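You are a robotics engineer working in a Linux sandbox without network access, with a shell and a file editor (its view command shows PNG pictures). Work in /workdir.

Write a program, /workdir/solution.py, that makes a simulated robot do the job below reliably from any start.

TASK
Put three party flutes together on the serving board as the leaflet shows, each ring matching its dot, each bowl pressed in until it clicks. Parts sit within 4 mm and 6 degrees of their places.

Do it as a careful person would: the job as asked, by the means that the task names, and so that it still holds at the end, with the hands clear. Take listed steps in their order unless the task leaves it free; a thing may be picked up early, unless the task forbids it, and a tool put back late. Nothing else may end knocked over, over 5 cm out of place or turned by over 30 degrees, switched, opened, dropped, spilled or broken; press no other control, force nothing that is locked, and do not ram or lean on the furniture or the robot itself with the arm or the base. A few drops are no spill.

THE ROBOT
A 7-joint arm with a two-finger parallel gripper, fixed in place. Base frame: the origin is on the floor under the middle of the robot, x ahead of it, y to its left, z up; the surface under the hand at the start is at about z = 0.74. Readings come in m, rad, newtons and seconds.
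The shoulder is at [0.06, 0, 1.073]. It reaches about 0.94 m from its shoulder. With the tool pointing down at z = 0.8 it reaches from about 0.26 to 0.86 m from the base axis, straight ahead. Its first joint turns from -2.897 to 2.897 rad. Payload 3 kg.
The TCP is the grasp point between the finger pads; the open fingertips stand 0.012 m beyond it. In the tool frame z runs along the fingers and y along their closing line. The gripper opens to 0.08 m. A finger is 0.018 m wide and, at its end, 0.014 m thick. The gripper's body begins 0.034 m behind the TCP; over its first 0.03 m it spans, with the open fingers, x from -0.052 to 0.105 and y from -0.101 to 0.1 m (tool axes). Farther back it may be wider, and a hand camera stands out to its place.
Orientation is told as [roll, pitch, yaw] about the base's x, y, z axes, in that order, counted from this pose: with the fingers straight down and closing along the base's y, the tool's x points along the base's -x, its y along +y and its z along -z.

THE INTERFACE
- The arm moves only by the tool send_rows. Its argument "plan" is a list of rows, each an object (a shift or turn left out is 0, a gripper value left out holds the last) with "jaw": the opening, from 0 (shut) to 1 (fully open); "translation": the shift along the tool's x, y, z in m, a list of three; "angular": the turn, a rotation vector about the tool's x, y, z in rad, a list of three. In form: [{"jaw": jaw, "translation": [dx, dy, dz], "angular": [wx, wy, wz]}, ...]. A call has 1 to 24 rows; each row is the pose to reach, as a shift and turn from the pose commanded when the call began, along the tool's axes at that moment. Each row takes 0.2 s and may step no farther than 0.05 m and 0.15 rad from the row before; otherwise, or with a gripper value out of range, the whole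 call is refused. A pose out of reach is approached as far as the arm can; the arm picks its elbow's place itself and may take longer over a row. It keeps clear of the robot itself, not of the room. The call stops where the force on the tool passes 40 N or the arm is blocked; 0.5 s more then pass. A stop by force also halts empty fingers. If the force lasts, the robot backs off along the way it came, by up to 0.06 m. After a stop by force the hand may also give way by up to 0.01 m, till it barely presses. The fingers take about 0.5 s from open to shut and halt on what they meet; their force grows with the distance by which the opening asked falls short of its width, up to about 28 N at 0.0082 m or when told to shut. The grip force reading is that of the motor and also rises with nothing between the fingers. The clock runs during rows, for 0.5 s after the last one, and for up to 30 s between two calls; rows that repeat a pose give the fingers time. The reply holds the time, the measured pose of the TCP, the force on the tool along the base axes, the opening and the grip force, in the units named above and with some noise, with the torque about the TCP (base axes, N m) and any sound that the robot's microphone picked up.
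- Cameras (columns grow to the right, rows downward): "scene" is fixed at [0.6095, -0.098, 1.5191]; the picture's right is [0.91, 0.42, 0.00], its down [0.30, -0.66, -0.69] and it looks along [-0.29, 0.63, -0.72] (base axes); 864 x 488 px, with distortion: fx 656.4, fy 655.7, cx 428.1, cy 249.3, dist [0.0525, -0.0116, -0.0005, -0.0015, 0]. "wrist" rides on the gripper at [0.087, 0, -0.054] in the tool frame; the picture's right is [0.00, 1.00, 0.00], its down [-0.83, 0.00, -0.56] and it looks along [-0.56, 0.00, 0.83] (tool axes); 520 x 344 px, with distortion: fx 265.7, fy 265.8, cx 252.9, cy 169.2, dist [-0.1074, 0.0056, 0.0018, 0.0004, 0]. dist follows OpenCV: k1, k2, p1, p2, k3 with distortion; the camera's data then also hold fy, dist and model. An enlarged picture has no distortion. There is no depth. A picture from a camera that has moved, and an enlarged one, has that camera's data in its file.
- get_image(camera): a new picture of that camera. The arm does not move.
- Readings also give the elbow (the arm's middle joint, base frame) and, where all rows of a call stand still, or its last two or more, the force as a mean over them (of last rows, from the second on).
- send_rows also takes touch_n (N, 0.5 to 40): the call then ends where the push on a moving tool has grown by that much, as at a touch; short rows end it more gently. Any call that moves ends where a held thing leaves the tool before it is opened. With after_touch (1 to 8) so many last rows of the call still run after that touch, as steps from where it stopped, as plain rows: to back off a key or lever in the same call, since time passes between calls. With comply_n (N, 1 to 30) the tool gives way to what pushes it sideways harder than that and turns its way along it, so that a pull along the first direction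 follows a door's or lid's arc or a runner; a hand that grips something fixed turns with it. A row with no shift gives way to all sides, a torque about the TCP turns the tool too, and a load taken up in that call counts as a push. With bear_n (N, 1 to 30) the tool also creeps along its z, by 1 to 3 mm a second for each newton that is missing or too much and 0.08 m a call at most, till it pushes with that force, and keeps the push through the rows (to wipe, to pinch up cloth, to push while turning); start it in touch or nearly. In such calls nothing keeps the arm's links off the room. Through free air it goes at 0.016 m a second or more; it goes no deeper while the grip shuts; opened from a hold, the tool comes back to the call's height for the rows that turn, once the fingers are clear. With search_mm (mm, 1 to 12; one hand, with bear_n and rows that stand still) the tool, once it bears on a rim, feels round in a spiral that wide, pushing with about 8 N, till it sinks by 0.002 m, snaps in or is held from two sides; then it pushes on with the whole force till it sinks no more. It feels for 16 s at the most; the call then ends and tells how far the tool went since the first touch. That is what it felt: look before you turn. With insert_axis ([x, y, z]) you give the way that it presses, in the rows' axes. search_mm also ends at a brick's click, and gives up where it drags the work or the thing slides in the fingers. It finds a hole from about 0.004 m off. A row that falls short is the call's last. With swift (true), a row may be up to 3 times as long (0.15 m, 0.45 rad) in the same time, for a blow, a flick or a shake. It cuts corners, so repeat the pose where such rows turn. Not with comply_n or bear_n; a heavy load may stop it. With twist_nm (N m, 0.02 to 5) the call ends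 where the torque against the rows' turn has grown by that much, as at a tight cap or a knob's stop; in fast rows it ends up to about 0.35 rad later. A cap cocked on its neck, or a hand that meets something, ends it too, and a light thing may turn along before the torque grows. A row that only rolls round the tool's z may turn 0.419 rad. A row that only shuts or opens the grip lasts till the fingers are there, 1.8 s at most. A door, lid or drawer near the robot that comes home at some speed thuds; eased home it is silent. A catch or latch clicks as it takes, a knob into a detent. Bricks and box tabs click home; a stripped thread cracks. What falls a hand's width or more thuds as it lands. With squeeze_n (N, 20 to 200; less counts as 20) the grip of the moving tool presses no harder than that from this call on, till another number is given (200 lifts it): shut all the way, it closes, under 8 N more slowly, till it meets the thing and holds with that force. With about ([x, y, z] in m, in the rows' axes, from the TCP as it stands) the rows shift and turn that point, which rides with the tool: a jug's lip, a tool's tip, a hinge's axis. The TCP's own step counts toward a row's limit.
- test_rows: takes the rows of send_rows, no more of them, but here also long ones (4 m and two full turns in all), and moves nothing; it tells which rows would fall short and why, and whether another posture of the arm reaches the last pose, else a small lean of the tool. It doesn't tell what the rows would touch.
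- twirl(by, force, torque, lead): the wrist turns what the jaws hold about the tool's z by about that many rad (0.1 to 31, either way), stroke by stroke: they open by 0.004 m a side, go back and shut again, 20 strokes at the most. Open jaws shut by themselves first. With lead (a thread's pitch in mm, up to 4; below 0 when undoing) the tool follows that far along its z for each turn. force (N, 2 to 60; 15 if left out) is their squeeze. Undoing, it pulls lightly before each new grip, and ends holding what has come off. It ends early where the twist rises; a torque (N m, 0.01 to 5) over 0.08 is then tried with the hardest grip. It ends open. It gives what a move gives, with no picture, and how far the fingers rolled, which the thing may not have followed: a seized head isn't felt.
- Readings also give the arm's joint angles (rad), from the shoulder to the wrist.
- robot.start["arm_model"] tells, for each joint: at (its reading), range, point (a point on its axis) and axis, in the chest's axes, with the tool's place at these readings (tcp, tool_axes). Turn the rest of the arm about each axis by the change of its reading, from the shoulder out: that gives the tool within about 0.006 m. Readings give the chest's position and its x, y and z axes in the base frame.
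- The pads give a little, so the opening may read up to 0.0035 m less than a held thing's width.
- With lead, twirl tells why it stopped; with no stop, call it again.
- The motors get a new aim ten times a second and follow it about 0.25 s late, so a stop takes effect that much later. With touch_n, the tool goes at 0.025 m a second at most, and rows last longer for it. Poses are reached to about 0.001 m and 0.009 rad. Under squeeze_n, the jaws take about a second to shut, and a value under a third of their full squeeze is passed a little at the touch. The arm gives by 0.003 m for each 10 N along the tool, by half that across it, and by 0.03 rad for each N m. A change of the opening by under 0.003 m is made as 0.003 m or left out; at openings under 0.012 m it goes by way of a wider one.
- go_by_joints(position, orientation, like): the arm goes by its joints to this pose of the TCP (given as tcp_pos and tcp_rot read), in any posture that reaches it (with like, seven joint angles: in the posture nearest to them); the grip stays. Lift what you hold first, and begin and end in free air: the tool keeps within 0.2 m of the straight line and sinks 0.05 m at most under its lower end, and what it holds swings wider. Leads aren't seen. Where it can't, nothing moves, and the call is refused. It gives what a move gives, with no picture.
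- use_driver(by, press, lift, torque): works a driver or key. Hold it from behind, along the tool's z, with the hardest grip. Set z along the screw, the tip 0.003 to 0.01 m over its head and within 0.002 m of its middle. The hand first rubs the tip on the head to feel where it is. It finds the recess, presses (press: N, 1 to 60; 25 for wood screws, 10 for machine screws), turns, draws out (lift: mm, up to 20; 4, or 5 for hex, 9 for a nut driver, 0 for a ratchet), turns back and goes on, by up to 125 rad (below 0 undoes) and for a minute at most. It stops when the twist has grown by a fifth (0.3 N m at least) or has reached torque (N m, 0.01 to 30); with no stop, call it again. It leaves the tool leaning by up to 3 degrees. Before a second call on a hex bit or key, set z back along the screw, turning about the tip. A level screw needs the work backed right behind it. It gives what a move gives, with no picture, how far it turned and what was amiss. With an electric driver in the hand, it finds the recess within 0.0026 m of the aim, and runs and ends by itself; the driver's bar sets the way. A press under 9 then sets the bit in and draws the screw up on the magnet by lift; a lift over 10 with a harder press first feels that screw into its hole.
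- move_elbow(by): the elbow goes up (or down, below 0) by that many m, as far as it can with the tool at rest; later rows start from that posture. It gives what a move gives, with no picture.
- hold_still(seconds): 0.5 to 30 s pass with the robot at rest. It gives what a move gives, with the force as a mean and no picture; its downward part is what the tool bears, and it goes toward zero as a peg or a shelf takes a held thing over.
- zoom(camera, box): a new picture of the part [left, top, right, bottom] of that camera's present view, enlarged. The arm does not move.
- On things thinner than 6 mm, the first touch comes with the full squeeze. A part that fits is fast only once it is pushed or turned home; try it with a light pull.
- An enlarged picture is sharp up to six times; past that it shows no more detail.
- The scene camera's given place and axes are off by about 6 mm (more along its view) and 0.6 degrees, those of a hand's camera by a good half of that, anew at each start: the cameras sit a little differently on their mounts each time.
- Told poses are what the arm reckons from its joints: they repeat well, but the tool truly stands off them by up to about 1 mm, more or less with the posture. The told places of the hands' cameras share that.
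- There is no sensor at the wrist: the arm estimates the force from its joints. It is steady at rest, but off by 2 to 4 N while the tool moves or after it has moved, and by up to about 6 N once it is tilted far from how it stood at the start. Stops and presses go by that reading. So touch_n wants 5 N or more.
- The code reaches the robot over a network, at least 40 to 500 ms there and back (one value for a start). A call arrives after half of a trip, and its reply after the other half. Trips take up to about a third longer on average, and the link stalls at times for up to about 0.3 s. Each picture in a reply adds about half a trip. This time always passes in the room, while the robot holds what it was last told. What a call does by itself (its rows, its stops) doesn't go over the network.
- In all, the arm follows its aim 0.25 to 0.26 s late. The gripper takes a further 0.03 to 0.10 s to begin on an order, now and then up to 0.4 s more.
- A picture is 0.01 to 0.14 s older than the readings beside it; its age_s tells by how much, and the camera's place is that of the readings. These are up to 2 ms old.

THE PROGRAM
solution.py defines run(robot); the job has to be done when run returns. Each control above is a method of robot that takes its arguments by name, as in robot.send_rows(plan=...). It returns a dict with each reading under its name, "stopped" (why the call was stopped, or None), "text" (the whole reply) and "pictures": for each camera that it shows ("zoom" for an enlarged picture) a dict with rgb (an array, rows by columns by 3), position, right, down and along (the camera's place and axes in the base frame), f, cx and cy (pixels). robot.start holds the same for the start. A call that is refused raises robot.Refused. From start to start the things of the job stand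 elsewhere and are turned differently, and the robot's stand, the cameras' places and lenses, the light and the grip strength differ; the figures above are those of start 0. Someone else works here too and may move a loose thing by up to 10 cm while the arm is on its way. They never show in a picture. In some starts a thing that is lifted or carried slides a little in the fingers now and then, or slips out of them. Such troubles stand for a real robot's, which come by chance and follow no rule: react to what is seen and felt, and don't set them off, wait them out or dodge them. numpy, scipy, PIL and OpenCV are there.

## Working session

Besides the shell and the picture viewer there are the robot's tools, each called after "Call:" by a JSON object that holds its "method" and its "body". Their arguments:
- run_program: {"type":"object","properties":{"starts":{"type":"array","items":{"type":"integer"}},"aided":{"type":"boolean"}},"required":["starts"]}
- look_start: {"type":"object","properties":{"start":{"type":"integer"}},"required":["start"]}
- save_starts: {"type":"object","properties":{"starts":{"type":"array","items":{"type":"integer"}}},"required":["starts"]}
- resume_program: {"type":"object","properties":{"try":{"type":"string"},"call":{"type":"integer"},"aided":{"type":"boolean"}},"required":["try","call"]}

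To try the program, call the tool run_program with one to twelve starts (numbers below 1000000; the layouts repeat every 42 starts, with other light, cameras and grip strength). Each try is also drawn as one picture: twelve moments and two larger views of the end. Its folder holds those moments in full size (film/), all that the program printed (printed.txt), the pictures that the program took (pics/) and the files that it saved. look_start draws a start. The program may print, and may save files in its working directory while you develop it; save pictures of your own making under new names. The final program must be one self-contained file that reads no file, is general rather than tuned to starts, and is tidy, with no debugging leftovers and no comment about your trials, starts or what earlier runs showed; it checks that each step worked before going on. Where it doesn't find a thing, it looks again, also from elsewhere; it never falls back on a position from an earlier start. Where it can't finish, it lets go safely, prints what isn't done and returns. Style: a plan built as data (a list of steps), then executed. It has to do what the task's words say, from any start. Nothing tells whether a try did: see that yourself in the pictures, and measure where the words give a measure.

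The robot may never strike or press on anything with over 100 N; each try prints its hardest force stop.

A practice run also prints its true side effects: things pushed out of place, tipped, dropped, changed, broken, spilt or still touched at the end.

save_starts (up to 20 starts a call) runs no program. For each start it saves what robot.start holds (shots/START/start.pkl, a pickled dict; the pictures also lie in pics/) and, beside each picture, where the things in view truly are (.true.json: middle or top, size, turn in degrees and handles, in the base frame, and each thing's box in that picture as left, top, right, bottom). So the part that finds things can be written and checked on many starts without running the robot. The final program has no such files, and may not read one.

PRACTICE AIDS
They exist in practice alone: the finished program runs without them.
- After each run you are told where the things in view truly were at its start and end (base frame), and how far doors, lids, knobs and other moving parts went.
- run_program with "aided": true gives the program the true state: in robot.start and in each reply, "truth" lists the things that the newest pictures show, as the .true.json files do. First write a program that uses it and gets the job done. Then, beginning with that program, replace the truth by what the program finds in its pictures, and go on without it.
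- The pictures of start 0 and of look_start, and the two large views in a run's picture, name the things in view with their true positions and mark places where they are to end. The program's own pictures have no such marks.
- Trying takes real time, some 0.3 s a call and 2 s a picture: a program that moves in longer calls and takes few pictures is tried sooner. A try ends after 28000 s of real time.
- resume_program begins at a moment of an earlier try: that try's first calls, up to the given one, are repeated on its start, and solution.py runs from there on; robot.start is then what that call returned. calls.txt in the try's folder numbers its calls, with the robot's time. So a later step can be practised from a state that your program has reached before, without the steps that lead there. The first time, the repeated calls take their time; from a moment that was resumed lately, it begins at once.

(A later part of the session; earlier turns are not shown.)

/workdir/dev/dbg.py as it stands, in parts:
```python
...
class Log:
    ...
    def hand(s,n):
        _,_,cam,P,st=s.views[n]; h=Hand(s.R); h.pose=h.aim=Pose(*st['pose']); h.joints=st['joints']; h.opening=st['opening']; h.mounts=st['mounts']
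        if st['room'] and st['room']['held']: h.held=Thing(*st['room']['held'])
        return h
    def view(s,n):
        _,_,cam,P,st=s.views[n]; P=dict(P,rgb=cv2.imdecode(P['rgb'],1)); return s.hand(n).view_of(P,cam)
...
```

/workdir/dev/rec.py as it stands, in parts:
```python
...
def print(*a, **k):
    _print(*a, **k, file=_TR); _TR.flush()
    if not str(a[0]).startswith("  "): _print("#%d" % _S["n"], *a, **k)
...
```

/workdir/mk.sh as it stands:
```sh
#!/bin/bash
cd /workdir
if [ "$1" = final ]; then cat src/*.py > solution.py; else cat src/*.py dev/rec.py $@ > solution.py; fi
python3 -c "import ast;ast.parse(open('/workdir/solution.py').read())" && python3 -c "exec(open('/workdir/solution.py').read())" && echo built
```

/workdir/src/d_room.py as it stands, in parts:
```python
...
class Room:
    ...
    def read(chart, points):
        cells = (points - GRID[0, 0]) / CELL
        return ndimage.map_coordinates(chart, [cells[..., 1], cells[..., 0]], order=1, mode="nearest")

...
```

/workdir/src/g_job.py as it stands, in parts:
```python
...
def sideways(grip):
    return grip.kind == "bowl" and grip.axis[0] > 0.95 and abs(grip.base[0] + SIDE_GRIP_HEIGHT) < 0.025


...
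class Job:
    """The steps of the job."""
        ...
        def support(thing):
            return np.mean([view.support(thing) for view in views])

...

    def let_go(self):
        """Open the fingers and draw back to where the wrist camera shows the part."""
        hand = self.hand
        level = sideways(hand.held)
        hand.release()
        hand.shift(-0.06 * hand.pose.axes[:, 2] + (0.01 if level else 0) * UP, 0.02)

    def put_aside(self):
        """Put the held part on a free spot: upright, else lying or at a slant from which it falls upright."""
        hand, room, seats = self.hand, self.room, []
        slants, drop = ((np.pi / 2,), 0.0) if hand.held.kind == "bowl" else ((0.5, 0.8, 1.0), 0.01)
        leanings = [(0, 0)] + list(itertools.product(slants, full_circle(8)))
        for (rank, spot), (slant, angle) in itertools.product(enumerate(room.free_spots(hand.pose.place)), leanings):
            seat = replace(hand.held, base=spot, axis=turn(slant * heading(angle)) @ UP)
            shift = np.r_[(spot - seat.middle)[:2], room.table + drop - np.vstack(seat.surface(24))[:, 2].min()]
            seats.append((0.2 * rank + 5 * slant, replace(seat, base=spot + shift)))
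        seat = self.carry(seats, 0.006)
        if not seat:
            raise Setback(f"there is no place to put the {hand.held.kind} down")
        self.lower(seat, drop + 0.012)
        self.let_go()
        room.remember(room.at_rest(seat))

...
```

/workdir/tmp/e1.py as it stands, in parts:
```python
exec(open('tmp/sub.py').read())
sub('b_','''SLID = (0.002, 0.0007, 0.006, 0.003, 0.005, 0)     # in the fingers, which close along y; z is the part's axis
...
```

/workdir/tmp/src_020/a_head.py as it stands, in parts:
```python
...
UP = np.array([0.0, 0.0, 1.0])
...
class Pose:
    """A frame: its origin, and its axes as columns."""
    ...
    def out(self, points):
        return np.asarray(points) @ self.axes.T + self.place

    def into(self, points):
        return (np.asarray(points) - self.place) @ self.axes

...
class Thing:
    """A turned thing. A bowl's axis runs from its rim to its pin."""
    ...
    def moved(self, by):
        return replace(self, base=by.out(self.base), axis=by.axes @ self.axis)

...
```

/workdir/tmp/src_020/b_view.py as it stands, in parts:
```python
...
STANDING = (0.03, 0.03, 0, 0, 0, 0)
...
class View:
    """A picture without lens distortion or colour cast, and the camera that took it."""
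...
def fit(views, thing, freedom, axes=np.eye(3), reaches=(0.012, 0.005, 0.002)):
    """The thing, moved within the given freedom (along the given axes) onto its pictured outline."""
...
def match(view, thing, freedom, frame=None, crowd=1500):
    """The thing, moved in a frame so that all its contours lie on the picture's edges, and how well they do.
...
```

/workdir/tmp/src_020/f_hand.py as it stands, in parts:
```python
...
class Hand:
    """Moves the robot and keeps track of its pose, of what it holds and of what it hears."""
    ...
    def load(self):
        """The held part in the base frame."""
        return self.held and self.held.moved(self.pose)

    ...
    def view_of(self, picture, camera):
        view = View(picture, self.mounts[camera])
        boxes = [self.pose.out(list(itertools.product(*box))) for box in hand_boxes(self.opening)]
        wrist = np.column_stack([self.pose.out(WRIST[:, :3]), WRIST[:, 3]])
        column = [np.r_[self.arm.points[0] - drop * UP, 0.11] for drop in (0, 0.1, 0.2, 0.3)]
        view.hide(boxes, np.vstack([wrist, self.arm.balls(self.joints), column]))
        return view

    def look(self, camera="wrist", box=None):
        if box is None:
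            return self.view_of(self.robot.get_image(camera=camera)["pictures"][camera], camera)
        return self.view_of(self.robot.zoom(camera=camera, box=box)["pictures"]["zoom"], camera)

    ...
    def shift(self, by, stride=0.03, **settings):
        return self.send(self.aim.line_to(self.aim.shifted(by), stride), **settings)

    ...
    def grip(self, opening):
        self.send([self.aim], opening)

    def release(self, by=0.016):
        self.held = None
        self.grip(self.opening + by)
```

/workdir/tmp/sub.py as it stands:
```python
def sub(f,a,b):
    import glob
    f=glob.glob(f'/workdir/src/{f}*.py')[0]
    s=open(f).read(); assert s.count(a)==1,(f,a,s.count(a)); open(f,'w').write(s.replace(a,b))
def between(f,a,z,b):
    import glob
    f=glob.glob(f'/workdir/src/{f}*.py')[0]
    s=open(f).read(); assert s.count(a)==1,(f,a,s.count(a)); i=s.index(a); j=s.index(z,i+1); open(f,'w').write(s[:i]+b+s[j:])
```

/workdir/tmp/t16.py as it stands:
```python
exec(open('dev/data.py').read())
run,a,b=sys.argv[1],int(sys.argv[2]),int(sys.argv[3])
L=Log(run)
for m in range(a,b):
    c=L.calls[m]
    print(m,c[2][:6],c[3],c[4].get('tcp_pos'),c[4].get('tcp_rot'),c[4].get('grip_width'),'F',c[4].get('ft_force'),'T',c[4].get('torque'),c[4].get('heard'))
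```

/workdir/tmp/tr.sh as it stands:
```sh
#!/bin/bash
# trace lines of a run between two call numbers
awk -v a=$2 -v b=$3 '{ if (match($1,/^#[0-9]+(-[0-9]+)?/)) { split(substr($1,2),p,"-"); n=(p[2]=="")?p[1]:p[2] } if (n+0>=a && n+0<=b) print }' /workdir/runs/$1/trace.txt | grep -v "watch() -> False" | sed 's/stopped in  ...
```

Call:
{"method": "resume_program", "body": {"try": "020_start71", "call": 262, "aided": true}}

```text
start 71: the program ran to its end; ended at 406 s after 16 calls; force stops 0; side effects: none; picture: runs/021_start71/film.png
truly, at the start (base frame, m): 
truly, at the end (base frame, m): serving board middle [0.485, -0.099, 0.749], turned 24.0 degrees; flute foot middle [0.485, -0.116, 0.774], turned 140.0 degrees; red marker ring middle [0.401, -0.125, 0.765], turned 59.0 degrees; flute foot middle [0.401, -0.125, 0.768], turned 86.0 degrees; flute foot middle [0.562, -0.054, 0.768], turned 131.0 degrees; flute bowl middle [0.562, -0.054, 0.848], turned -164.0 degrees; flute bowl middle [0.485, -0.116, 0.854], turned 135.0 degrees; flute bowl middle [0.705, -0.24, 0.816], turned -84.0 degrees
start [ 0.487  -0.0639  0.8666] 0.0454 [2.  6.1 5.9] [('board', [0.49, -0.074, 0.749], 0), (' foot', [0.487, -0.064, 0.769], 0), (' ring', [0.487, -0.063, 0.766], 0), (' bowl', [0.487, -0.063, 0.849], 0)]
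open [ 0.4878 -0.064   0.8663] 0.061 [ 3.5  4.3 -0.4] [('board', [0.487, -0.074, 0.749], 0), (' foot', [0.482, -0.065, 0.769], 1), (' ring', [0.482, -0.066, 0.767], 1), (' bowl', [0.48, -0.065, 0.849], 1)]
0 [ 0.4872 -0.0738  0.867 ] 0.0612 [ 3.   8.4 -1.9] [('board', [0.486, -0.08, 0.749], 0), (' foot', [0.482, -0.072, 0.77], 2), (' ring', [0.482, -0.073, 0.767], 2), (' bowl', [0.48, -0.073, 0.85], 2)]
1 [ 0.4869 -0.0838  0.869 ] 0.0613 [ 1.9  7.9 -1.4] [('board', [0.485, -0.089, 0.749], 0), (' foot', [0.481, -0.081, 0.772], 2), (' ring', [0.481, -0.082, 0.769], 2), (' bowl', [0.479, -0.082, 0.852], 2)]
2 [ 0.4866 -0.0942  0.8703] 0.0612 [ 1.8  6.6 -0.9] [('board', [0.485, -0.099, 0.749], 0), (' foot', [0.481, -0.092, 0.773], 2), (' ring', [0.481, -0.093, 0.771], 2), (' bowl', [0.479, -0.093, 0.853], 1)]
3 [ 0.487  -0.1052  0.8719] 0.0613 [ 1.1  2.8 -0.2] [('board', [0.485, -0.099, 0.749], 0), (' foot', [0.485, -0.116, 0.774], 0), (' ring', [0.485, -0.116, 0.771], 0), (' bowl', [0.485, -0.116, 0.854], 0)]
4 [ 0.487  -0.115   0.8735] 0.0613 [ 0.4  3.3 -1. ] [('board', [0.485, -0.099, 0.749], 0), (' foot', [0.485, -0.116, 0.774], 0), (' ring', [0.485, -0.116, 0.771], 0), (' bowl', [0.485, -0.116, 0.854], 0)]
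5 [ 0.4867 -0.1252  0.8757] 0.0613 [ 0.   4.8 -1.3] [('board', [0.485, -0.099, 0.749], 0), (' foot', [0.485, -0.116, 0.774], 0), (' ring', [0.485, -0.116, 0.771], 0), (' bowl', [0.485, -0.116, 0.854], 0)]
```

```bash
cd /workdir && cat > tmp/probe0.py <<'EOF'

def run(robot):
    h=Hand(robot)
    def show(tag):
        r=robot.get_image(camera="wrist")
        b=[(x['name'][-5:],x['centre'],x.get('tilt')) for x in r['truth'] if np.linalg.norm(np.array(x['centre'])[:2]-[0.487,-0.09])<0.06 and 'ring' not in x['name']]
        _print(tag,h.pose.place,h.opening,h.force,b)
    script(h,show,robot)
EOF
cat > tmp/probe.py <<'EOF'
def script(h,show,robot):
    w=h.opening
    h.grip(w+0.016); show('open')
    h.grip(0.0); show('shut')
    h.grip(w+0.016); show('open')
    h.grip(w+0.006); show('half')
    h.shift(-0.003*UP); show('down')
    h.grip(w+0.016); show('open')
    h.shift(0.003*UP); show('up')
EOF
./mk.sh tmp/probe0.py tmp/probe.py; rm -f trace.txt; ls runs/021_start71/pics; tmp/tr.sh 020_start70 80 112
```

```text
built
304_wrist.json
304_wrist.png
306_wrist.json
306_wrist.png
307_zoom.json
307_zoom.png
309_wrist.json
309_wrist.png
311_wrist.json
311_wrist.png
313_wrist.json
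313_wrist.png
316_wrist.json
316_wrist.png
318_wrist.json
318_wrist.png
320_wrist.json
320_wrist.png
#81-81 t=116 cpu=0.4 sits(view, ('foot', 'teal')) -> True 
#55-81 t=116 cpu=5.2 fit_part(foot, teal) -> None 
#81-81 t=116 cpu=0.5 plan([168], 0.0400) -> Route(joints=False n=7 rise=5 z=[-0.21 -0.12 -0.97]) 
#81-91 t=130 cpu=1.4 pick([1 foot], [7 foot]) -> True w=0.0158 q=[ 0.68  0.39 -0.13  2.48  0.11  0.53 -0.07]
#91-91 t=130 cpu=0.3 plan([48]) -> Route(joints=False n=16 rise=2 z=[-0.24 -0.06 -0.97]) 
#96-97 t=136 cpu=0.6 check_grip() -> None foot/gold@[-0.0053  0.      0.0232]^[ 0.246 -0.    -0.969]
#91-101 t=141 cpu=1.1 carry([1 foot], 0.0110) -> foot/gold@[0.4704 0.0316 0.7524]^[0. 0. 1.] q=[ 0.44  0.34 -0.32  2.5   0.13  0.57 -0.25]
#102 stop=row 4: TOUCH heard=None F=[-1.0, 1.0, 1.4]
#101-102 t=142 cpu=0.0 lower(foot/gold@[0.4704 0.0316 0.7524]^[0. 0. 1.], 0.0010) -> 0.0007 [-1.   1.   1.4]
#105-105 t=144 cpu=0.5 sits(view, ('foot', 'purple')) -> None 
#81-105 t=144 fit_part(foot, purple) RAISED
put the foot at the purple dot: the foot was not seen in its place
#105-105 t=144 cpu=0.2 plan([100]) -> Route(joints=False n=24 rise=5 z=[ 0.06  0.32 -0.95]) 
#109-109 t=153 cpu=0.0 sits(view, ('bowl', 'red')) -> False 
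#109-109 t=153 cpu=0.0 sits(view, ('bowl', 'teal')) -> False 
#109-109 t=153 cpu=0.0 sits(view, ('bowl', 'purple')) -> False 
#109-109 t=153 cpu=0.0 sits(view, ('ring', 'red')) -> False 
#109-109 t=153 cpu=0.0 sits(view, ('ring', 'teal')) -> False 
#109-109 t=153 cpu=0.0 sits(view, ('ring', 'purple')) -> False 
#109-109 t=153 cpu=0.5 sits(view, ('foot', 'red')) -> True 
#109-109 t=153 cpu=0.4 sits(view, ('foot', 'teal')) -> True 
#109-109 t=153 cpu=0.4 sits(view, ('foot', 'purple')) -> True 
#105-109 t=153 cpu=2.2 inspect_board() -> None board [0.5589 0.0265 0.7584] 169.94 ('red', 'teal', 'purple')
#109-109 t=153 cpu=0.5 plan([168], 0.0500) -> Route(joints=False n=19 rise=0 z=[ 0.25  0.   -0.97]) 
```

Call:
{"method": "resume_program", "body": {"try": "020_start71", "call": 262, "aided": true}}

```text
start 71: the program ran to its end; ended at 407 s after 14 calls; force stops 0; side effects: flute board is still touched; picture: runs/022_start71/film.png
truly, at the start (base frame, m): 
truly, at the end (base frame, m): serving board middle [0.487, -0.074, 0.749], turned 19.0 degrees; flute foot middle [0.485, -0.065, 0.768], turned 167.0 degrees; red marker ring middle [0.401, -0.092, 0.765], turned 53.0 degrees; flute foot middle [0.401, -0.092, 0.768], turned 80.0 degrees; teal marker ring middle [0.486, -0.064, 0.765], turned 100.0 degrees; flute foot middle [0.568, -0.036, 0.768], turned 125.0 degrees; purple marker ring middle [0.568, -0.036, 0.765], turned 161.0 degrees; flute bowl middle [0.568, -0.036, 0.848], turned -170.0 degrees; flute bowl middle [0.485, -0.065, 0.848], turned 162.0 degrees; flute bowl middle [0.705, -0.24, 0.816], turned -84.0 degrees
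open [ 0.4875 -0.0639  0.8666] 0.061 [3.3 3.5 0.4] [('board', [0.487, -0.074, 0.749], 0), (' foot', [0.482, -0.065, 0.769], 1), (' bowl', [0.48, -0.065, 0.849], 1)]
shut [ 0.4868 -0.064   0.8668] 0.0437 [1.3 3.8 0.4] [('board', [0.487, -0.074, 0.749], 0), (' foot', [0.485, -0.064, 0.768], 1), (' bowl', [0.487, -0.064, 0.848], 1)]
open [ 0.4867 -0.064   0.8668] 0.0617 [1.4 3.8 0. ] [('board', [0.487, -0.074, 0.749], 0), (' foot', [0.485, -0.065, 0.768], 0), (' bowl', [0.485, -0.065, 0.848], 0)]
half [ 0.4867 -0.064   0.8668] 0.0517 [1.3 3.7 0. ] [('board', [0.487, -0.074, 0.749], 0), (' foot', [0.485, -0.065, 0.768], 0), (' bowl', [0.485, -0.065, 0.848], 0)]
down [ 0.4874 -0.0656  0.864 ] 0.0517 [0.6 2.9 3.9] [('board', [0.487, -0.074, 0.749], 0), (' foot', [0.485, -0.065, 0.768], 0), (' bowl', [0.485, -0.065, 0.848], 0)]
open [ 0.4873 -0.0657  0.8637] 0.0617 [ 0.6  3.1 -0.7] [('board', [0.487, -0.074, 0.749], 0), (' foot', [0.485, -0.065, 0.768], 0), (' bowl', [0.485, -0.065, 0.848], 0)]
up [ 0.4872 -0.0654  0.8653] 0.0617 [ 0.8  3.4 -1.5] [('board', [0.487, -0.074, 0.749], 0), (' foot', [0.485, -0.065, 0.768], 0), (' bowl', [0.485, -0.065, 0.848], 0)]
```

```bash
cd /workdir && cat runs/022_start71/pics/$(ls runs/022_start71/pics | head -1); echo; cat > tmp/t22.py <<'EOF'
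exec(open('dev/data.py').read())
L=Log('020_start71'); h=L.hand(265); cam0=L.view(265).told; rel=Pose(cam0.into(h.pose.place),cam0.axes.T@h.pose.axes)
P0=L.views[265][3]
for f in sorted(glob.glob('runs/022_start71/pics/*wrist.png'))+['runs/021_start71/pics/306_wrist.png']:
    J=json.load(open(f[:-3]+'json')); P=dict(P0,rgb=cv2.imread(f)[...,::-1],**{k:J[k] for k in ('position','right','down','along') if k in J})
    told=View(P,np.zeros(6)).told; h.pose=Pose(told.out(rel.place),told.axes@rel.axes); h.opening=0.061
    v=h.view_of(P,'wrist'); part=Thing('bowl','pink',np.array([-0.0583,0,0.0009]),np.array([1.,0,0])).moved(h.pose)
    t=time.time(); a=fit([v],part,STANDING); t1=time.time(); b,s=match(v,part,(0.004,0.004,0.002,0.03,0.03,0))
    print(f[-13:],h.pose.into(a.middle),v.support(a),t1-t,h.pose.into(b.middle),s)
EOF
python3 tmp/t22.py; tmp/tr.sh 020_start67 40 75; python3 tmp/t16.py 020_start67 54 63
```

```text
{"position": [0.4885, -0.118, 0.7801], "right": [-1.0, -0.0007, -0.0042], "down": [-0.0031, -0.559, 0.8292], "along": [-0.0029, 0.8292, 0.559], "f": 265.7, "cx": 252.9, "cy": 169.2, "fy": 265.8, "dist": [-0.1074, 0.0056, 0.0018, 0.0004, 0], "model": "radial", "age_s": 0.023}
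306_wrist.png [-0.0133  0.0057 -0.002 ] 0.7941176470588235 0.05326485633850098 [-0.0137  0.0062 -0.0014] 2.82240568310625
308_wrist.png [-0.0133  0.0003  0.0017] 0.775 0.058016300201416016 [-0.0136 -0.0008  0.001 ] 2.677779925294
310_wrist.png [-0.0133  0.0012 -0.0007] 0.7631578947368421 0.04137444496154785 [-0.0123  0.0002 -0.0008] 2.649627813448924
312_wrist.png [-0.0133  0.0011 -0.0006] 0.8157894736842105 0.03748178482055664 [-0.0124  0.0016 -0.0002] 2.753385618218815
314_wrist.png [-0.0133  0.0016 -0.0015] 0.868421052631579 0.03793501853942871 [-0.0151  0.0008  0.0006] 2.4687613731366453
316_wrist.png [-0.0132  0.0015 -0.0017] 0.8552631578947368 0.04502248764038086 [-0.0154  0.0011  0.0001] 2.644774756302313
318_wrist.png [-0.0133  0.0019 -0.0004] 0.8717948717948718 0.037164926528930664 [-0.0137  0.0008  0.0004] 2.620279730610617
306_wrist.png [-0.0133  0.0056 -0.0016] 0.7971014492753623 0.04444289207458496 [-0.0138  0.0063 -0.0011] 2.7485756366129985
#43-44 t=71 cpu=0.6 check_grip() -> None foot/gold@[ 0.     -0.      0.0258]^[ 0.  0. -1.]
#38-45 t=72 cpu=1.3 carry([1 foot], 0.0110) -> foot/gold@[0.5423 0.1504 0.7514]^[0. 0. 1.] q=[ 0.45  0.43 -0.12  2.36  0.16  0.35 -2.3 ]
#45-46 t=74 cpu=0.0 lower(foot/gold@[0.5423 0.1504 0.7514]^[0. 0. 1.], 0.0010) -> -0.0007 [-0.5 -0.4  1.5]
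#49-49 t=76 cpu=0.5 sits(view, ('foot', 'red')) -> True 
#29-49 t=76 cpu=4.7 fit_part(foot, red) -> None 
#49-49 t=76 cpu=0.7 plan([336], 0.0400) -> Route(joints=False n=6 rise=5 z=[ 0. -0. -1.]) 
#59 stop=row 1: the force on the tool passed its limit at 40 N (the readings are from after the stop); the commanded pose is now the measured one heard=None F=[0.2, -2.2, 1.6]
#49-59 t=90 cpu=1.7 pick([2 foot], [7 foot]) -> True w=0.0154 q=[ 0.68  0.46 -0.03  2.4   0.05  0.28 -1.74]
#59-59 t=90 cpu=0.5 plan([48]) -> Route(joints=False n=13 rise=2 z=[ 0.  0. -1.]) 
#64-65 t=96 cpu=0.6 check_grip() -> None foot/gold@[ 0.001  -0.      0.0257]^[-0.002  0.    -1.   ]
#59-66 t=98 cpu=1.2 carry([1 foot], 0.0110) -> foot/gold@[0.5337 0.0629 0.7514]^[0. 0. 1.] q=[ 0.37  0.39 -0.2   2.45  0.26  0.32 -1.63]
#67 stop=row 5: TOUCH heard=None F=[-0.7, -1.2, 0.2]
#66-67 t=99 cpu=0.0 lower(foot/gold@[0.5337 0.0629 0.7514]^[0. 0. 1.], 0.0010) -> 0.0050 [-0.7 -1.2  0.2]
#70 stop=row 4: TOUCH heard=None F=[0.4, -0.8, 1.5]
#69-70 t=102 cpu=0.0 lower(foot/gold@[0.5337 0.0629 0.7514]^[0. 0. 1.], 0.0010) -> 0.0062 [ 0.4 -0.8  1.5]
54 send_r {} [0.4516, 0.2952, 0.8191] [0.0, -0.002, 2.36] 0.04 F [0.3, -3.1, -1.2] T [0.34, -0.01, 0.24] None
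55 get_im {'camera': 'wrist'} None None None F None T None None
56 send_r {'touch_n': 14} [0.4491, 0.2955, 0.7665] [0.0, -0.002, 2.36] 0.04 F [0.8, -0.6, -0.1] T [0.11, 0.18, 0.13] None
57 send_r {'touch_n': 14} [0.4489, 0.295, 0.7637] [0.0, -0.002, 2.351] 0.04 F [0.8, -0.8, 0.5] T [0.1, 0.17, 0.18] None
58 send_r {'touch_n': 14} [0.4491, 0.2954, 0.7649] [0.0, -0.002, 2.351] 0.04 F [1.1, -1.6, 0.8] T [0.14, 0.16, 0.08] None
59 send_r {} [0.4482, 0.2957, 0.7654] [0.0, -0.002, 2.351] 0.0154 F [0.2, -2.2, 1.6] T [0.1, 0.07, 0.05] None
60 send_r {} [0.4477, 0.2946, 0.7954] [0.0, -0.002, 2.351] 0.0154 F [1.2, 0.2, -2.7] T [0.1, 0.21, -0.07] None
61 send_r {} [0.5336, 0.0637, 0.8001] [0.0, 0.004, 1.571] 0.0153 F [-1.4, -1.9, 0.3] T [0.27, -0.12, 0.01] None
62 get_im {'camera': 'scene'} None None None F None T None None
```

```bash
cd /workdir && python3 - <<'EOF'
exec(open('tmp/sub.py').read())
between('g_','    def let_go(self):','    def put_aside(self):','''    def let_go(self):
        """Open the fingers, once more if a bowl clings to one, and draw back to where the part can be seen."""
        hand = self.hand
        part, level = hand.load, sideways(hand.held)
        hand.release()
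        for _ in range(3 if level else 0):
            if abs(hand.pose.into(fit([hand.look()], part, STANDING).middle)[1]) < 0.0035:
                break
            self.board_known = False
            hand.grip(0.0)
            hand.release()
        hand.shift(-0.06 * hand.pose.axes[:, 2] + (0.01 if level else 0) * UP, 0.02)

''')
EOF
cat > tmp/probe.py <<'EOF'
def script(h,show,robot):
    j=Job.__new__(Job); j.hand=h; j.board_known=True
    h.mounts['wrist']=np.array([0.0018,0.0024,-0.0041,-0.0055,-0.0015,0.0018])
    h.held=Thing('bowl','pink',np.array([-0.0583,0,0.0009]),np.array([1.,0,0]))
    j.let_go(); show('gone'); _print(j.board_known)
    h.shift(0.06 * h.pose.axes[:, 2] - 0.005 * UP, 0.02)
    for kw in ({},{'squeeze_n':100},{'squeeze_n':25}):
        t=_S['clock']; r=robot.send_rows(plan=[{'jaw':0}],**kw); _print(kw,r['clock']-t,r['grip_width'],r['gripper_force'])
        t=_S['clock']; r=robot.send_rows(plan=[{'jaw':1}]); _print(r['clock']-t,r['grip_width'])
EOF
./mk.sh tmp/probe0.py tmp/probe.py; rm -f trace.txt
```

```text
built
```

Call:
{"method": "resume_program", "body": {"try": "020_start71", "call": 262, "aided": true}}

```text
start 71: the program ran to its end; ended at 414 s after 14 calls; force stops 0; side effects: none; picture: runs/023_start71/film.png
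truly, at the start (base frame, m): 
truly, at the end (base frame, m): serving board middle [0.487, -0.074, 0.749], turned 19.0 degrees; flute foot middle [0.485, -0.064, 0.768], turned 167.0 degrees; red marker ring middle [0.401, -0.092, 0.765], turned 53.0 degrees; flute foot middle [0.401, -0.092, 0.768], turned 80.0 degrees; teal marker ring middle [0.486, -0.064, 0.765], turned 100.0 degrees; flute foot middle [0.568, -0.036, 0.768], turned 125.0 degrees; flute bowl middle [0.568, -0.036, 0.848], turned -170.0 degrees; flute bowl middle [0.485, -0.064, 0.848], turned 162.0 degrees; flute bowl middle [0.705, -0.24, 0.816], turned -84.0 degrees
gone [ 0.4875 -0.1253  0.8758] 0.0596 [ 0.2  3.4 -0.3] [('board', [0.487, -0.074, 0.749], 0), (' foot', [0.485, -0.065, 0.768], 0), (' bowl', [0.485, -0.065, 0.848], 0)]
False
{} 406.3 0.0434 33.5
407.4 0.0799
{'squeeze_n': 100} 409.1 0.0434 32.8
410.2 0.0799
{'squeeze_n': 25} 412.6 0.044 20.0
413.6 0.0799
```

```bash
cd /workdir && ./mk.sh && rm -f trace.txt
```

```text
built
```

Call:
{"method": "run_program", "body": {"starts": [82,83,45,49,51,69,72,75,89,95,99,101]}}

```text
start 82: the program ran to its end; ended at 411 s after 271 calls; force stops 0; side effects: none; picture: runs/024_start82/film.png
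truly, at the start (base frame, m): serving board middle [0.351, 0.534, 0.749], turned 23.0 degrees; flute foot middle [0.112, 0.561, 0.756], turned 159.0 degrees; red marker ring middle [0.542, 0.602, 0.745], turned -72.0 degrees; flute foot middle [0.176, 0.82, 0.756], turned 120.0 degrees; teal marker ring middle [0.031, 0.677, 0.745], turned 138.0 degrees; flute foot middle [0.47, 0.711, 0.756], turned -23.0 degrees; purple marker ring middle [0.279, 0.762, 0.745], turned -81.0 degrees; flute bowl middle [0.434, 0.404, 0.816], turned -40.0 degrees; flute bowl middle [0.527, 0.37, 0.816], turned -71.0 degrees; flute bowl middle [0.567, 0.482, 0.816], turned -40.0 degrees
truly, at the end (base frame, m): serving board middle [0.351, 0.534, 0.749], turned 23.0 degrees; flute foot middle [0.428, 0.578, 0.768], turned 99.0 degrees; red marker ring middle [0.266, 0.509, 0.765], turned -88.0 degrees; flute foot middle [0.348, 0.544, 0.768], turned 43.0 degrees; teal marker ring middle [0.348, 0.545, 0.765], turned 91.0 degrees; flute foot middle [0.267, 0.508, 0.768], turned 112.0 degrees; purple marker ring middle [0.428, 0.578, 0.765], turned -7.0 degrees; flute bowl middle [0.348, 0.544, 0.848], turned -103.0 degrees; flute bowl middle [0.428, 0.578, 0.848], turned 138.0 degrees; flute bowl middle [0.267, 0.508, 0.848], turned -132.0 degrees; flute leaflet middle [0.683, 0.751, 0.873], turned -41.0 degrees
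#267 put the bowl at the red dot: the bowl was not seen in its place
#271 The three flutes are put together.
#271 END calls=271 clock=410 cpu=51

start 83: the program ran to its end; ended at 449 s after 291 calls; force stops 0; side effects: none; picture: runs/024_start83/film.png
truly, at the start (base frame, m): 
truly, at the end (base frame, m): serving board middle [0.5, -0.314, 0.749], turned -135.0 degrees; flute foot middle [0.446, -0.384, 0.768], turned 120.0 degrees; red marker ring middle [0.57, -0.258, 0.765], turned 87.0 degrees; flute foot middle [0.508, -0.321, 0.768], turned -39.0 degrees; teal marker ring middle [0.508, -0.322, 0.765], turned 176.0 degrees; flute foot middle [0.57, -0.258, 0.768], turned -167.0 degrees; purple marker ring middle [0.447, -0.384, 0.765], turned 108.0 degrees; flute bowl middle [0.508, -0.321, 0.848], turned 157.0 degrees; flute bowl middle [0.57, -0.258, 0.848], turned 81.0 degrees; flute bowl middle [0.446, -0.384, 0.848], turned -162.0 degrees; flute leaflet middle [0.792, -0.488, 0.873], turned -134.0 degrees
#57 put the foot at the teal dot: the foot is not as it was seen
#291 The three flutes are put together.
#291 END calls=291 clock=448 cpu=57

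start 45: the program ran to its end; ended at 611 s after 409 calls; force stops 0; side effects: none; picture: runs/024_start45/film.png
truly, at the start (base frame, m): serving board middle [0.408, 0.021, 0.749], turned -174.0 degrees; flute foot middle [0.677, 0.251, 0.756], turned -171.0 degrees; red marker ring middle [0.463, 0.17, 0.745], turned 131.0 degrees; flute foot middle [0.426, 0.459, 0.756], turned -45.0 degrees; teal marker ring middle [0.71, 0.029, 0.745], turned 70.0 degrees; flute foot middle [0.503, 0.337, 0.756], turned -12.0 degrees; purple marker ring middle [0.636, -0.173, 0.745], turned 72.0 degrees; flute bowl middle [0.454, -0.112, 0.816], turned -114.0 degrees; flute bowl middle [0.465, -0.243, 0.816], turned -77.0 degrees; flute bowl middle [0.67, -0.045, 0.816], turned -87.0 degrees; e-shaped letter middle [0.59, -0.424, 0.794], turned -90.0 degrees; s-shaped letter middle [0.59, -0.5, 0.794], turned 90.0 degrees; r-shaped letter middle [0.59, -0.576, 0.795], turned -90.0 degrees
truly, at the end (base frame, m): serving board middle [0.409, 0.021, 0.749], turned -174.0 degrees; flute foot middle [0.41, 0.01, 0.768], turned 174.0 degrees; red marker ring middle [0.497, 0.021, 0.765], turned 75.0 degrees; flute foot middle [0.497, 0.022, 0.768], turned -111.0 degrees; teal marker ring middle [0.41, 0.01, 0.765], turned 33.0 degrees; flute foot middle [0.321, 0.001, 0.768], turned -27.0 degrees; purple marker ring middle [0.321, 0.0, 0.765], turned 117.0 degrees; flute bowl middle [0.41, 0.01, 0.848], turned -96.0 degrees; flute bowl middle [0.497, 0.022, 0.848], turned 74.0 degrees; flute bowl middle [0.321, 0.001, 0.848], turned -142.0 degrees
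#74 put the foot at the teal dot: the foot left the fingers
#112 put the foot at the purple dot: the foot is not as it was seen
#160 put the ring at the red dot: the ring left the fingers
#367 put the bowl at the purple dot: the bowl did not go into its place
#409 The three flutes are put together.
#409 END calls=409 clock=611 cpu=83

start 49: the program ran to its end; ended at 445 s after 310 calls; force stops 0; side effects: none; picture: runs/024_start49/film.png
truly, at the start (base frame, m): serving board middle [0.381, 0.433, 0.749], turned 92.0 degrees; flute foot middle [0.139, 0.601, 0.756], turned -36.0 degrees; red marker ring middle [0.545, 0.58, 0.745], turned 45.0 degrees; flute foot middle [0.248, 0.706, 0.756], turned 108.0 degrees; teal marker ring middle [0.666, 0.485, 0.745], turned -46.0 degrees; flute foot middle [0.418, 0.676, 0.756], turned 47.0 degrees; purple marker ring middle [0.343, 0.764, 0.745], turned -30.0 degrees; flute bowl middle [0.553, 0.314, 0.816], turned -32.0 degrees; flute bowl middle [0.723, 0.34, 0.816], turned -53.0 degrees; flute bowl middle [0.615, 0.516, 0.816], turned -50.0 degrees
truly, at the end (base frame, m): serving board middle [0.381, 0.433, 0.749], turned 92.0 degrees; flute foot middle [0.366, 0.52, 0.768], turned -67.0 degrees; red marker ring middle [0.375, 0.345, 0.765], turned 67.0 degrees; flute foot middle [0.371, 0.432, 0.768], turned 17.0 degrees; teal marker ring middle [0.37, 0.433, 0.765], turned 6.0 degrees; flute foot middle [0.374, 0.345, 0.768], turned 9.0 degrees; purple marker ring middle [0.365, 0.52, 0.765], turned 22.0 degrees; flute bowl middle [0.371, 0.432, 0.848], turned -80.0 degrees; flute bowl middle [0.374, 0.345, 0.848], turned -119.0 degrees; flute bowl middle [0.366, 0.52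, 0.848], turned -86.0 degrees
#145 put the ring at the teal dot: a part had to be put elsewhere first
#310 The three flutes are put together.
#310 END calls=310 clock=444 cpu=58

start 51: the program ran to its end; ended at 440 s after 296 calls; force stops 0; side effects: none; picture: runs/024_start51/film.png
truly, at the start (base frame, m): 
truly, at the end (base frame, m): serving board middle [0.299, 0.54, 0.749], turned -42.0 degrees; flute foot middle [0.241, 0.607, 0.768], turned 62.0 degrees; red marker ring middle [0.24, 0.607, 0.765], turned -88.0 degrees; flute foot middle [0.37, 0.488, 0.768], turned -58.0 degrees; teal marker ring middle [0.305, 0.546, 0.765], turned -178.0 degrees; flute foot middle [0.305, 0.547, 0.768], turned 102.0 degrees; purple marker ring middle [0.369, 0.488, 0.765], turned 84.0 degrees; flute bowl middle [0.305, 0.547, 0.848], turned -107.0 degrees; flute bowl middle [0.241, 0.607, 0.848], turned -121.0 degrees; flute bowl middle [0.37, 0.488, 0.848], turned -82.0 degrees; flute leaflet middle [0.503, 0.835, 0.873], turned -58.0 degrees
#163 put the ring at the purple dot: the fingers missed the ring
#296 The three flutes are put together.
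#296 END calls=296 clock=440 cpu=55

start 69: the program ran to its end; ended at 417 s after 275 calls; force stops 0; side effects: none; picture: runs/024_start69/film.png
truly, at the start (base frame, m): serving board middle [0.381, 0.521, 0.749], turned -46.0 degrees; flute foot middle [0.269, 0.453, 0.756], turned 134.0 degrees; red marker ring middle [0.753, 0.326, 0.745], turned -45.0 degrees; teal marker ring middle [0.135, 0.518, 0.745], turned -117.0 degrees; flute foot middle [0.444, 0.622, 0.756], turned -10.0 degrees; purple marker ring middle [0.378, 0.663, 0.745], turned -52.0 degrees; flute bowl middle [0.367, 0.358, 0.816], turned -18.0 degrees; flute bowl middle [0.5, 0.319, 0.816], turned -48.0 degrees; flute bowl middle [0.564, 0.366, 0.816], turned -71.0 degrees; flute leaflet middle [0.672, 0.676, 0.873], turned -31.0 degrees
truly, at the end (base frame, m): serving board middle [0.381, 0.521, 0.749], turned -46.0 degrees; flute foot middle [0.328, 0.591, 0.768], turned 119.0 degrees; red marker ring middle [0.328, 0.59, 0.765], turned 7.0 degrees; flute foot middle [0.449, 0.465, 0.768], turned -105.0 degrees; teal marker ring middle [0.388, 0.528, 0.765], turned -148.0 degrees; flute foot middle [0.389, 0.528, 0.768], turned 33.0 degrees; purple marker ring middle [0.45, 0.464, 0.765], turned -119.0 degrees; flute bowl middle [0.328, 0.591, 0.848], turned 116.0 degrees; flute bowl middle [0.389, 0.528, 0.848], turned -147.0 degrees; flute bowl middle [0.449, 0.465, 0.848], turned -78.0 degrees; flute leaflet middle [0.672, 0.676, 0.873], turned -31.0 degrees
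#275 The three flutes are put together.
#275 END calls=275 clock=417 cpu=51

start 72: the program ran to its end; ended at 464 s after 305 calls; force stops 0; side effects: none; picture: runs/024_start72/film.png
truly, at the start (base frame, m): serving board middle [0.456, 0.055, 0.749], turned 115.0 degrees; flute foot middle [0.536, 0.348, 0.756], turned -120.0 degrees; red marker ring middle [0.654, -0.003, 0.745], turned -87.0 degrees; flute foot middle [0.687, 0.344, 0.756], turned 98.0 degrees; teal marker ring middle [0.546, -0.21, 0.745], turned -66.0 degrees; flute foot middle [0.701, 0.219, 0.756], turned 76.0 degrees; purple marker ring middle [0.713, -0.126, 0.745], turned 77.0 degrees; flute bowl middle [0.648, -0.061, 0.816], turned -84.0 degrees; flute bowl middle [0.569, -0.289, 0.816], turned -56.0 degrees; flute bowl middle [0.731, -0.066, 0.816], turned -94.0 degrees
truly, at the end (base frame, m): serving board middle [0.456, 0.055, 0.749], turned 115.0 degrees; flute foot middle [0.409, 0.131, 0.768], turned -157.0 degrees; red marker ring middle [0.484, -0.029, 0.765], turned 136.0 degrees; flute foot middle [0.484, -0.029, 0.768], turned 55.0 degrees; teal marker ring middle [0.446, 0.052, 0.765], turned -36.0 degrees; flute foot middle [0.447, 0.051, 0.768], turned -30.0 degrees; purple marker ring middle [0.41, 0.132, 0.765], turned 145.0 degrees; flute bowl middle [0.447, 0.051, 0.848], turned 57.0 degrees; flute bowl middle [0.484, -0.029, 0.848], turned 151.0 degrees; flute bowl middle [0.409, 0.131, 0.848], turned 85.0 degrees
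#32 put the foot at the red dot: the foot is not as it was seen
#305 The three flutes are put together.
#305 END calls=305 clock=464 cpu=65

start 75: the program ran to its end; ended at 430 s after 285 calls; force stops 0; side effects: none; picture: runs/024_start75/film.png
truly, at the start (base frame, m): serving board middle [0.602, 0.104, 0.749], turned 93.0 degrees; flute foot middle [0.72, 0.251, 0.756], turned 109.0 degrees; red marker ring middle [0.817, -0.161, 0.745], turned -125.0 degrees; flute foot middle [0.766, 0.37, 0.756], turned 29.0 degrees; teal marker ring middle [0.679, 0.325, 0.745], turned 148.0 degrees; flute foot middle [0.849, 0.175, 0.756], turned 15.0 degrees; purple marker ring middle [0.825, 0.012, 0.745], turned -28.0 degrees; flute bowl middle [0.604, -0.088, 0.816], turned -82.0 degrees; flute bowl middle [0.672, -0.167, 0.816], turned -105.0 degrees; flute bowl middle [0.797, -0.081, 0.816], turned -114.0 degrees
truly, at the end (base frame, m): serving board middle [0.602, 0.104, 0.749], turned 93.0 degrees; flute foot middle [0.587, 0.191, 0.768], turned 101.0 degrees; red marker ring middle [0.597, 0.016, 0.765], turned 47.0 degrees; flute foot middle [0.592, 0.103, 0.768], turned 81.0 degrees; teal marker ring middle [0.593, 0.103, 0.765], turned 126.0 degrees; flute foot middle [0.598, 0.016, 0.768], turned -52.0 degrees; purple marker ring middle [0.587, 0.192, 0.765], turned 9.0 degrees; flute bowl middle [0.592, 0.103, 0.848], turned -166.0 degrees; flute bowl middle [0.587, 0.191, 0.848], turned -150.0 degrees; flute bowl middle [0.598, 0.016, 0.848], turned -118.0 degrees; flute leaflet middle [1.032, 0.096, 0.873], turned -95.0 degrees
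#285 The three flutes are put together.
#285 END calls=285 clock=429 cpu=56

start 89: the program ran to its end; ended at 405 s after 277 calls; force stops 0; side effects: none; picture: runs/024_start89/film.png
truly, at the start (base frame, m): serving board middle [0.42, 0.26, 0.749], turned 77.0 degrees; flute foot middle [0.754, 0.318, 0.756], turned 87.0 degrees; red marker ring middle [0.444, -0.275, 0.745], turned 173.0 degrees; flute foot middle [0.674, 0.201, 0.756], turned 16.0 degrees; teal marker ring middle [0.671, 0.111, 0.745], turned 162.0 degrees; flute foot middle [0.616, 0.307, 0.756], turned -30.0 degrees; purple marker ring middle [0.572, 0.057, 0.745], turned 50.0 degrees; flute bowl middle [0.505, -0.125, 0.816], turned -75.0 degrees; flute bowl middle [0.629, -0.205, 0.816], turned -51.0 degrees; flute bowl middle [0.69, 0.0, 0.816], turned -68.0 degrees
truly, at the end (base frame, m): serving board middle [0.42, 0.26, 0.749], turned 77.0 degrees; flute foot middle [0.392, 0.176, 0.768], turned 78.0 degrees; red marker ring middle [0.392, 0.177, 0.765], turned -97.0 degrees; flute foot middle [0.411, 0.261, 0.768], turned 0.0 degrees; teal marker ring middle [0.411, 0.261, 0.765], turned -100.0 degrees; flute foot middle [0.43, 0.348, 0.768], turned -15.0 degrees; purple marker ring middle [0.43, 0.348, 0.765], turned 87.0 degrees; flute bowl middle [0.43, 0.348, 0.848], turned 128.0 degrees; flute bowl middle [0.411, 0.261, 0.848], turned -158.0 degrees; flute bowl middle [0.392, 0.176, 0.848], turned -134.0 degrees
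#277 The three flutes are put together.
#277 END calls=277 clock=405 cpu=55

start 95: the program ran to its end; ended at 510 s after 332 calls; force stops 0; side effects: none; picture: runs/024_start95/film.png
truly, at the start (base frame, m): serving board middle [0.451, 0.084, 0.749], turned -170.0 degrees; flute foot middle [0.454, 0.413, 0.756], turned 174.0 degrees; red marker ring middle [0.718, -0.236, 0.745], turned -8.0 degrees; flute foot middle [0.539, 0.348, 0.756], turned 8.0 degrees; teal marker ring middle [0.641, 0.221, 0.745], turned -130.0 degrees; flute foot middle [0.667, 0.411, 0.756], turned -65.0 degrees; purple marker ring middle [0.595, -0.226, 0.745], turned -84.0 degrees; flute bowl middle [0.484, -0.085, 0.816], turned -80.0 degrees; flute bowl middle [0.531, -0.165, 0.816], turned -67.0 degrees; flute bowl middle [0.674, -0.057, 0.816], turned -70.0 degrees
truly, at the end (base frame, m): serving board middle [0.451, 0.084, 0.749], turned -170.0 degrees; flute foot middle [0.452, 0.073, 0.768], turned 159.0 degrees; red marker ring middle [0.539, 0.09, 0.765], turned 50.0 degrees; flute foot middle [0.539, 0.09, 0.768], turned -31.0 degrees; teal marker ring middle [0.452, 0.073, 0.765], turned -137.0 degrees; flute foot middle [0.366, 0.058, 0.768], turned 62.0 degrees; purple marker ring middle [0.365, 0.058, 0.765], turned -10.0 degrees; flute bowl middle [0.366, 0.058, 0.848], turned -137.0 degrees; flute bowl middle [0.452, 0.073, 0.848], turned 135.0 degrees; flute bowl middle [0.539, 0.09, 0.848], turned 107.0 degrees
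#165 put the ring at the purple dot: the ring did not go into its place
#256 put the bowl at the teal dot: a part had to be put elsewhere first
#332 The three flutes are put together.
#332 END calls=332 clock=510 cpu=128

start 99: the program ran to its end; ended at 390 s after 277 calls; force stops 0; side effects: none; picture: runs/024_start99/film.png
truly, at the start (base frame, m): 
truly, at the end (base frame, m): serving board middle [0.568, 0.058, 0.749], turned -86.0 degrees; flute foot middle [0.584, -0.03, 0.768], turned 121.0 degrees; red marker ring middle [0.573, 0.145, 0.765], turned -107.0 degrees; flute foot middle [0.572, 0.145, 0.768], turned 180.0 degrees; teal marker ring middle [0.579, 0.059, 0.765], turned 116.0 degrees; flute foot middle [0.579, 0.059, 0.768], turned -31.0 degrees; purple marker ring middle [0.585, -0.03, 0.765], turned 35.0 degrees; flute bowl middle [0.579, 0.059, 0.848], turned -165.0 degrees; flute bowl middle [0.572, 0.145, 0.848], turned -159.0 degrees; flute bowl middle [0.584, -0.03, 0.848], turned -166.0 degrees; flute leaflet middle [0.903, 0.141, 0.873], turned -99.0 degrees
#277 The three flutes are put together.
#277 END calls=277 clock=390 cpu=53

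start 101: the program ran to its end; ended at 415 s after 282 calls; force stops 0; side effects: none; picture: runs/024_start101/film.png
truly, at the start (base frame, m): 
truly, at the end (base frame, m): serving board middle [0.594, 0.089, 0.749], turned -90.0 degrees; flute foot middle [0.603, 0.176, 0.768], turned -134.0 degrees; red marker ring middle [0.603, 0.175, 0.765], turned -54.0 degrees; flute foot middle [0.603, 0.088, 0.768], turned 107.0 degrees; teal marker ring middle [0.604, 0.087, 0.765], turned -22.0 degrees; flute foot middle [0.605, 0.001, 0.768], turned 166.0 degrees; purple marker ring middle [0.605, 0.001, 0.765], turned 31.0 degrees; flute bowl middle [0.603, 0.088, 0.848], turned 165.0 degrees; flute bowl middle [0.603, 0.176, 0.848], turned 160.0 degrees; flute bowl middle [0.605, 0.001, 0.848], turned -107.0 degrees; flute leaflet middle [0.928, 0.092, 0.873], turned -99.0 degrees
#282 The three flutes are put together.
#282 END calls=282 clock=415 cpu=62
```

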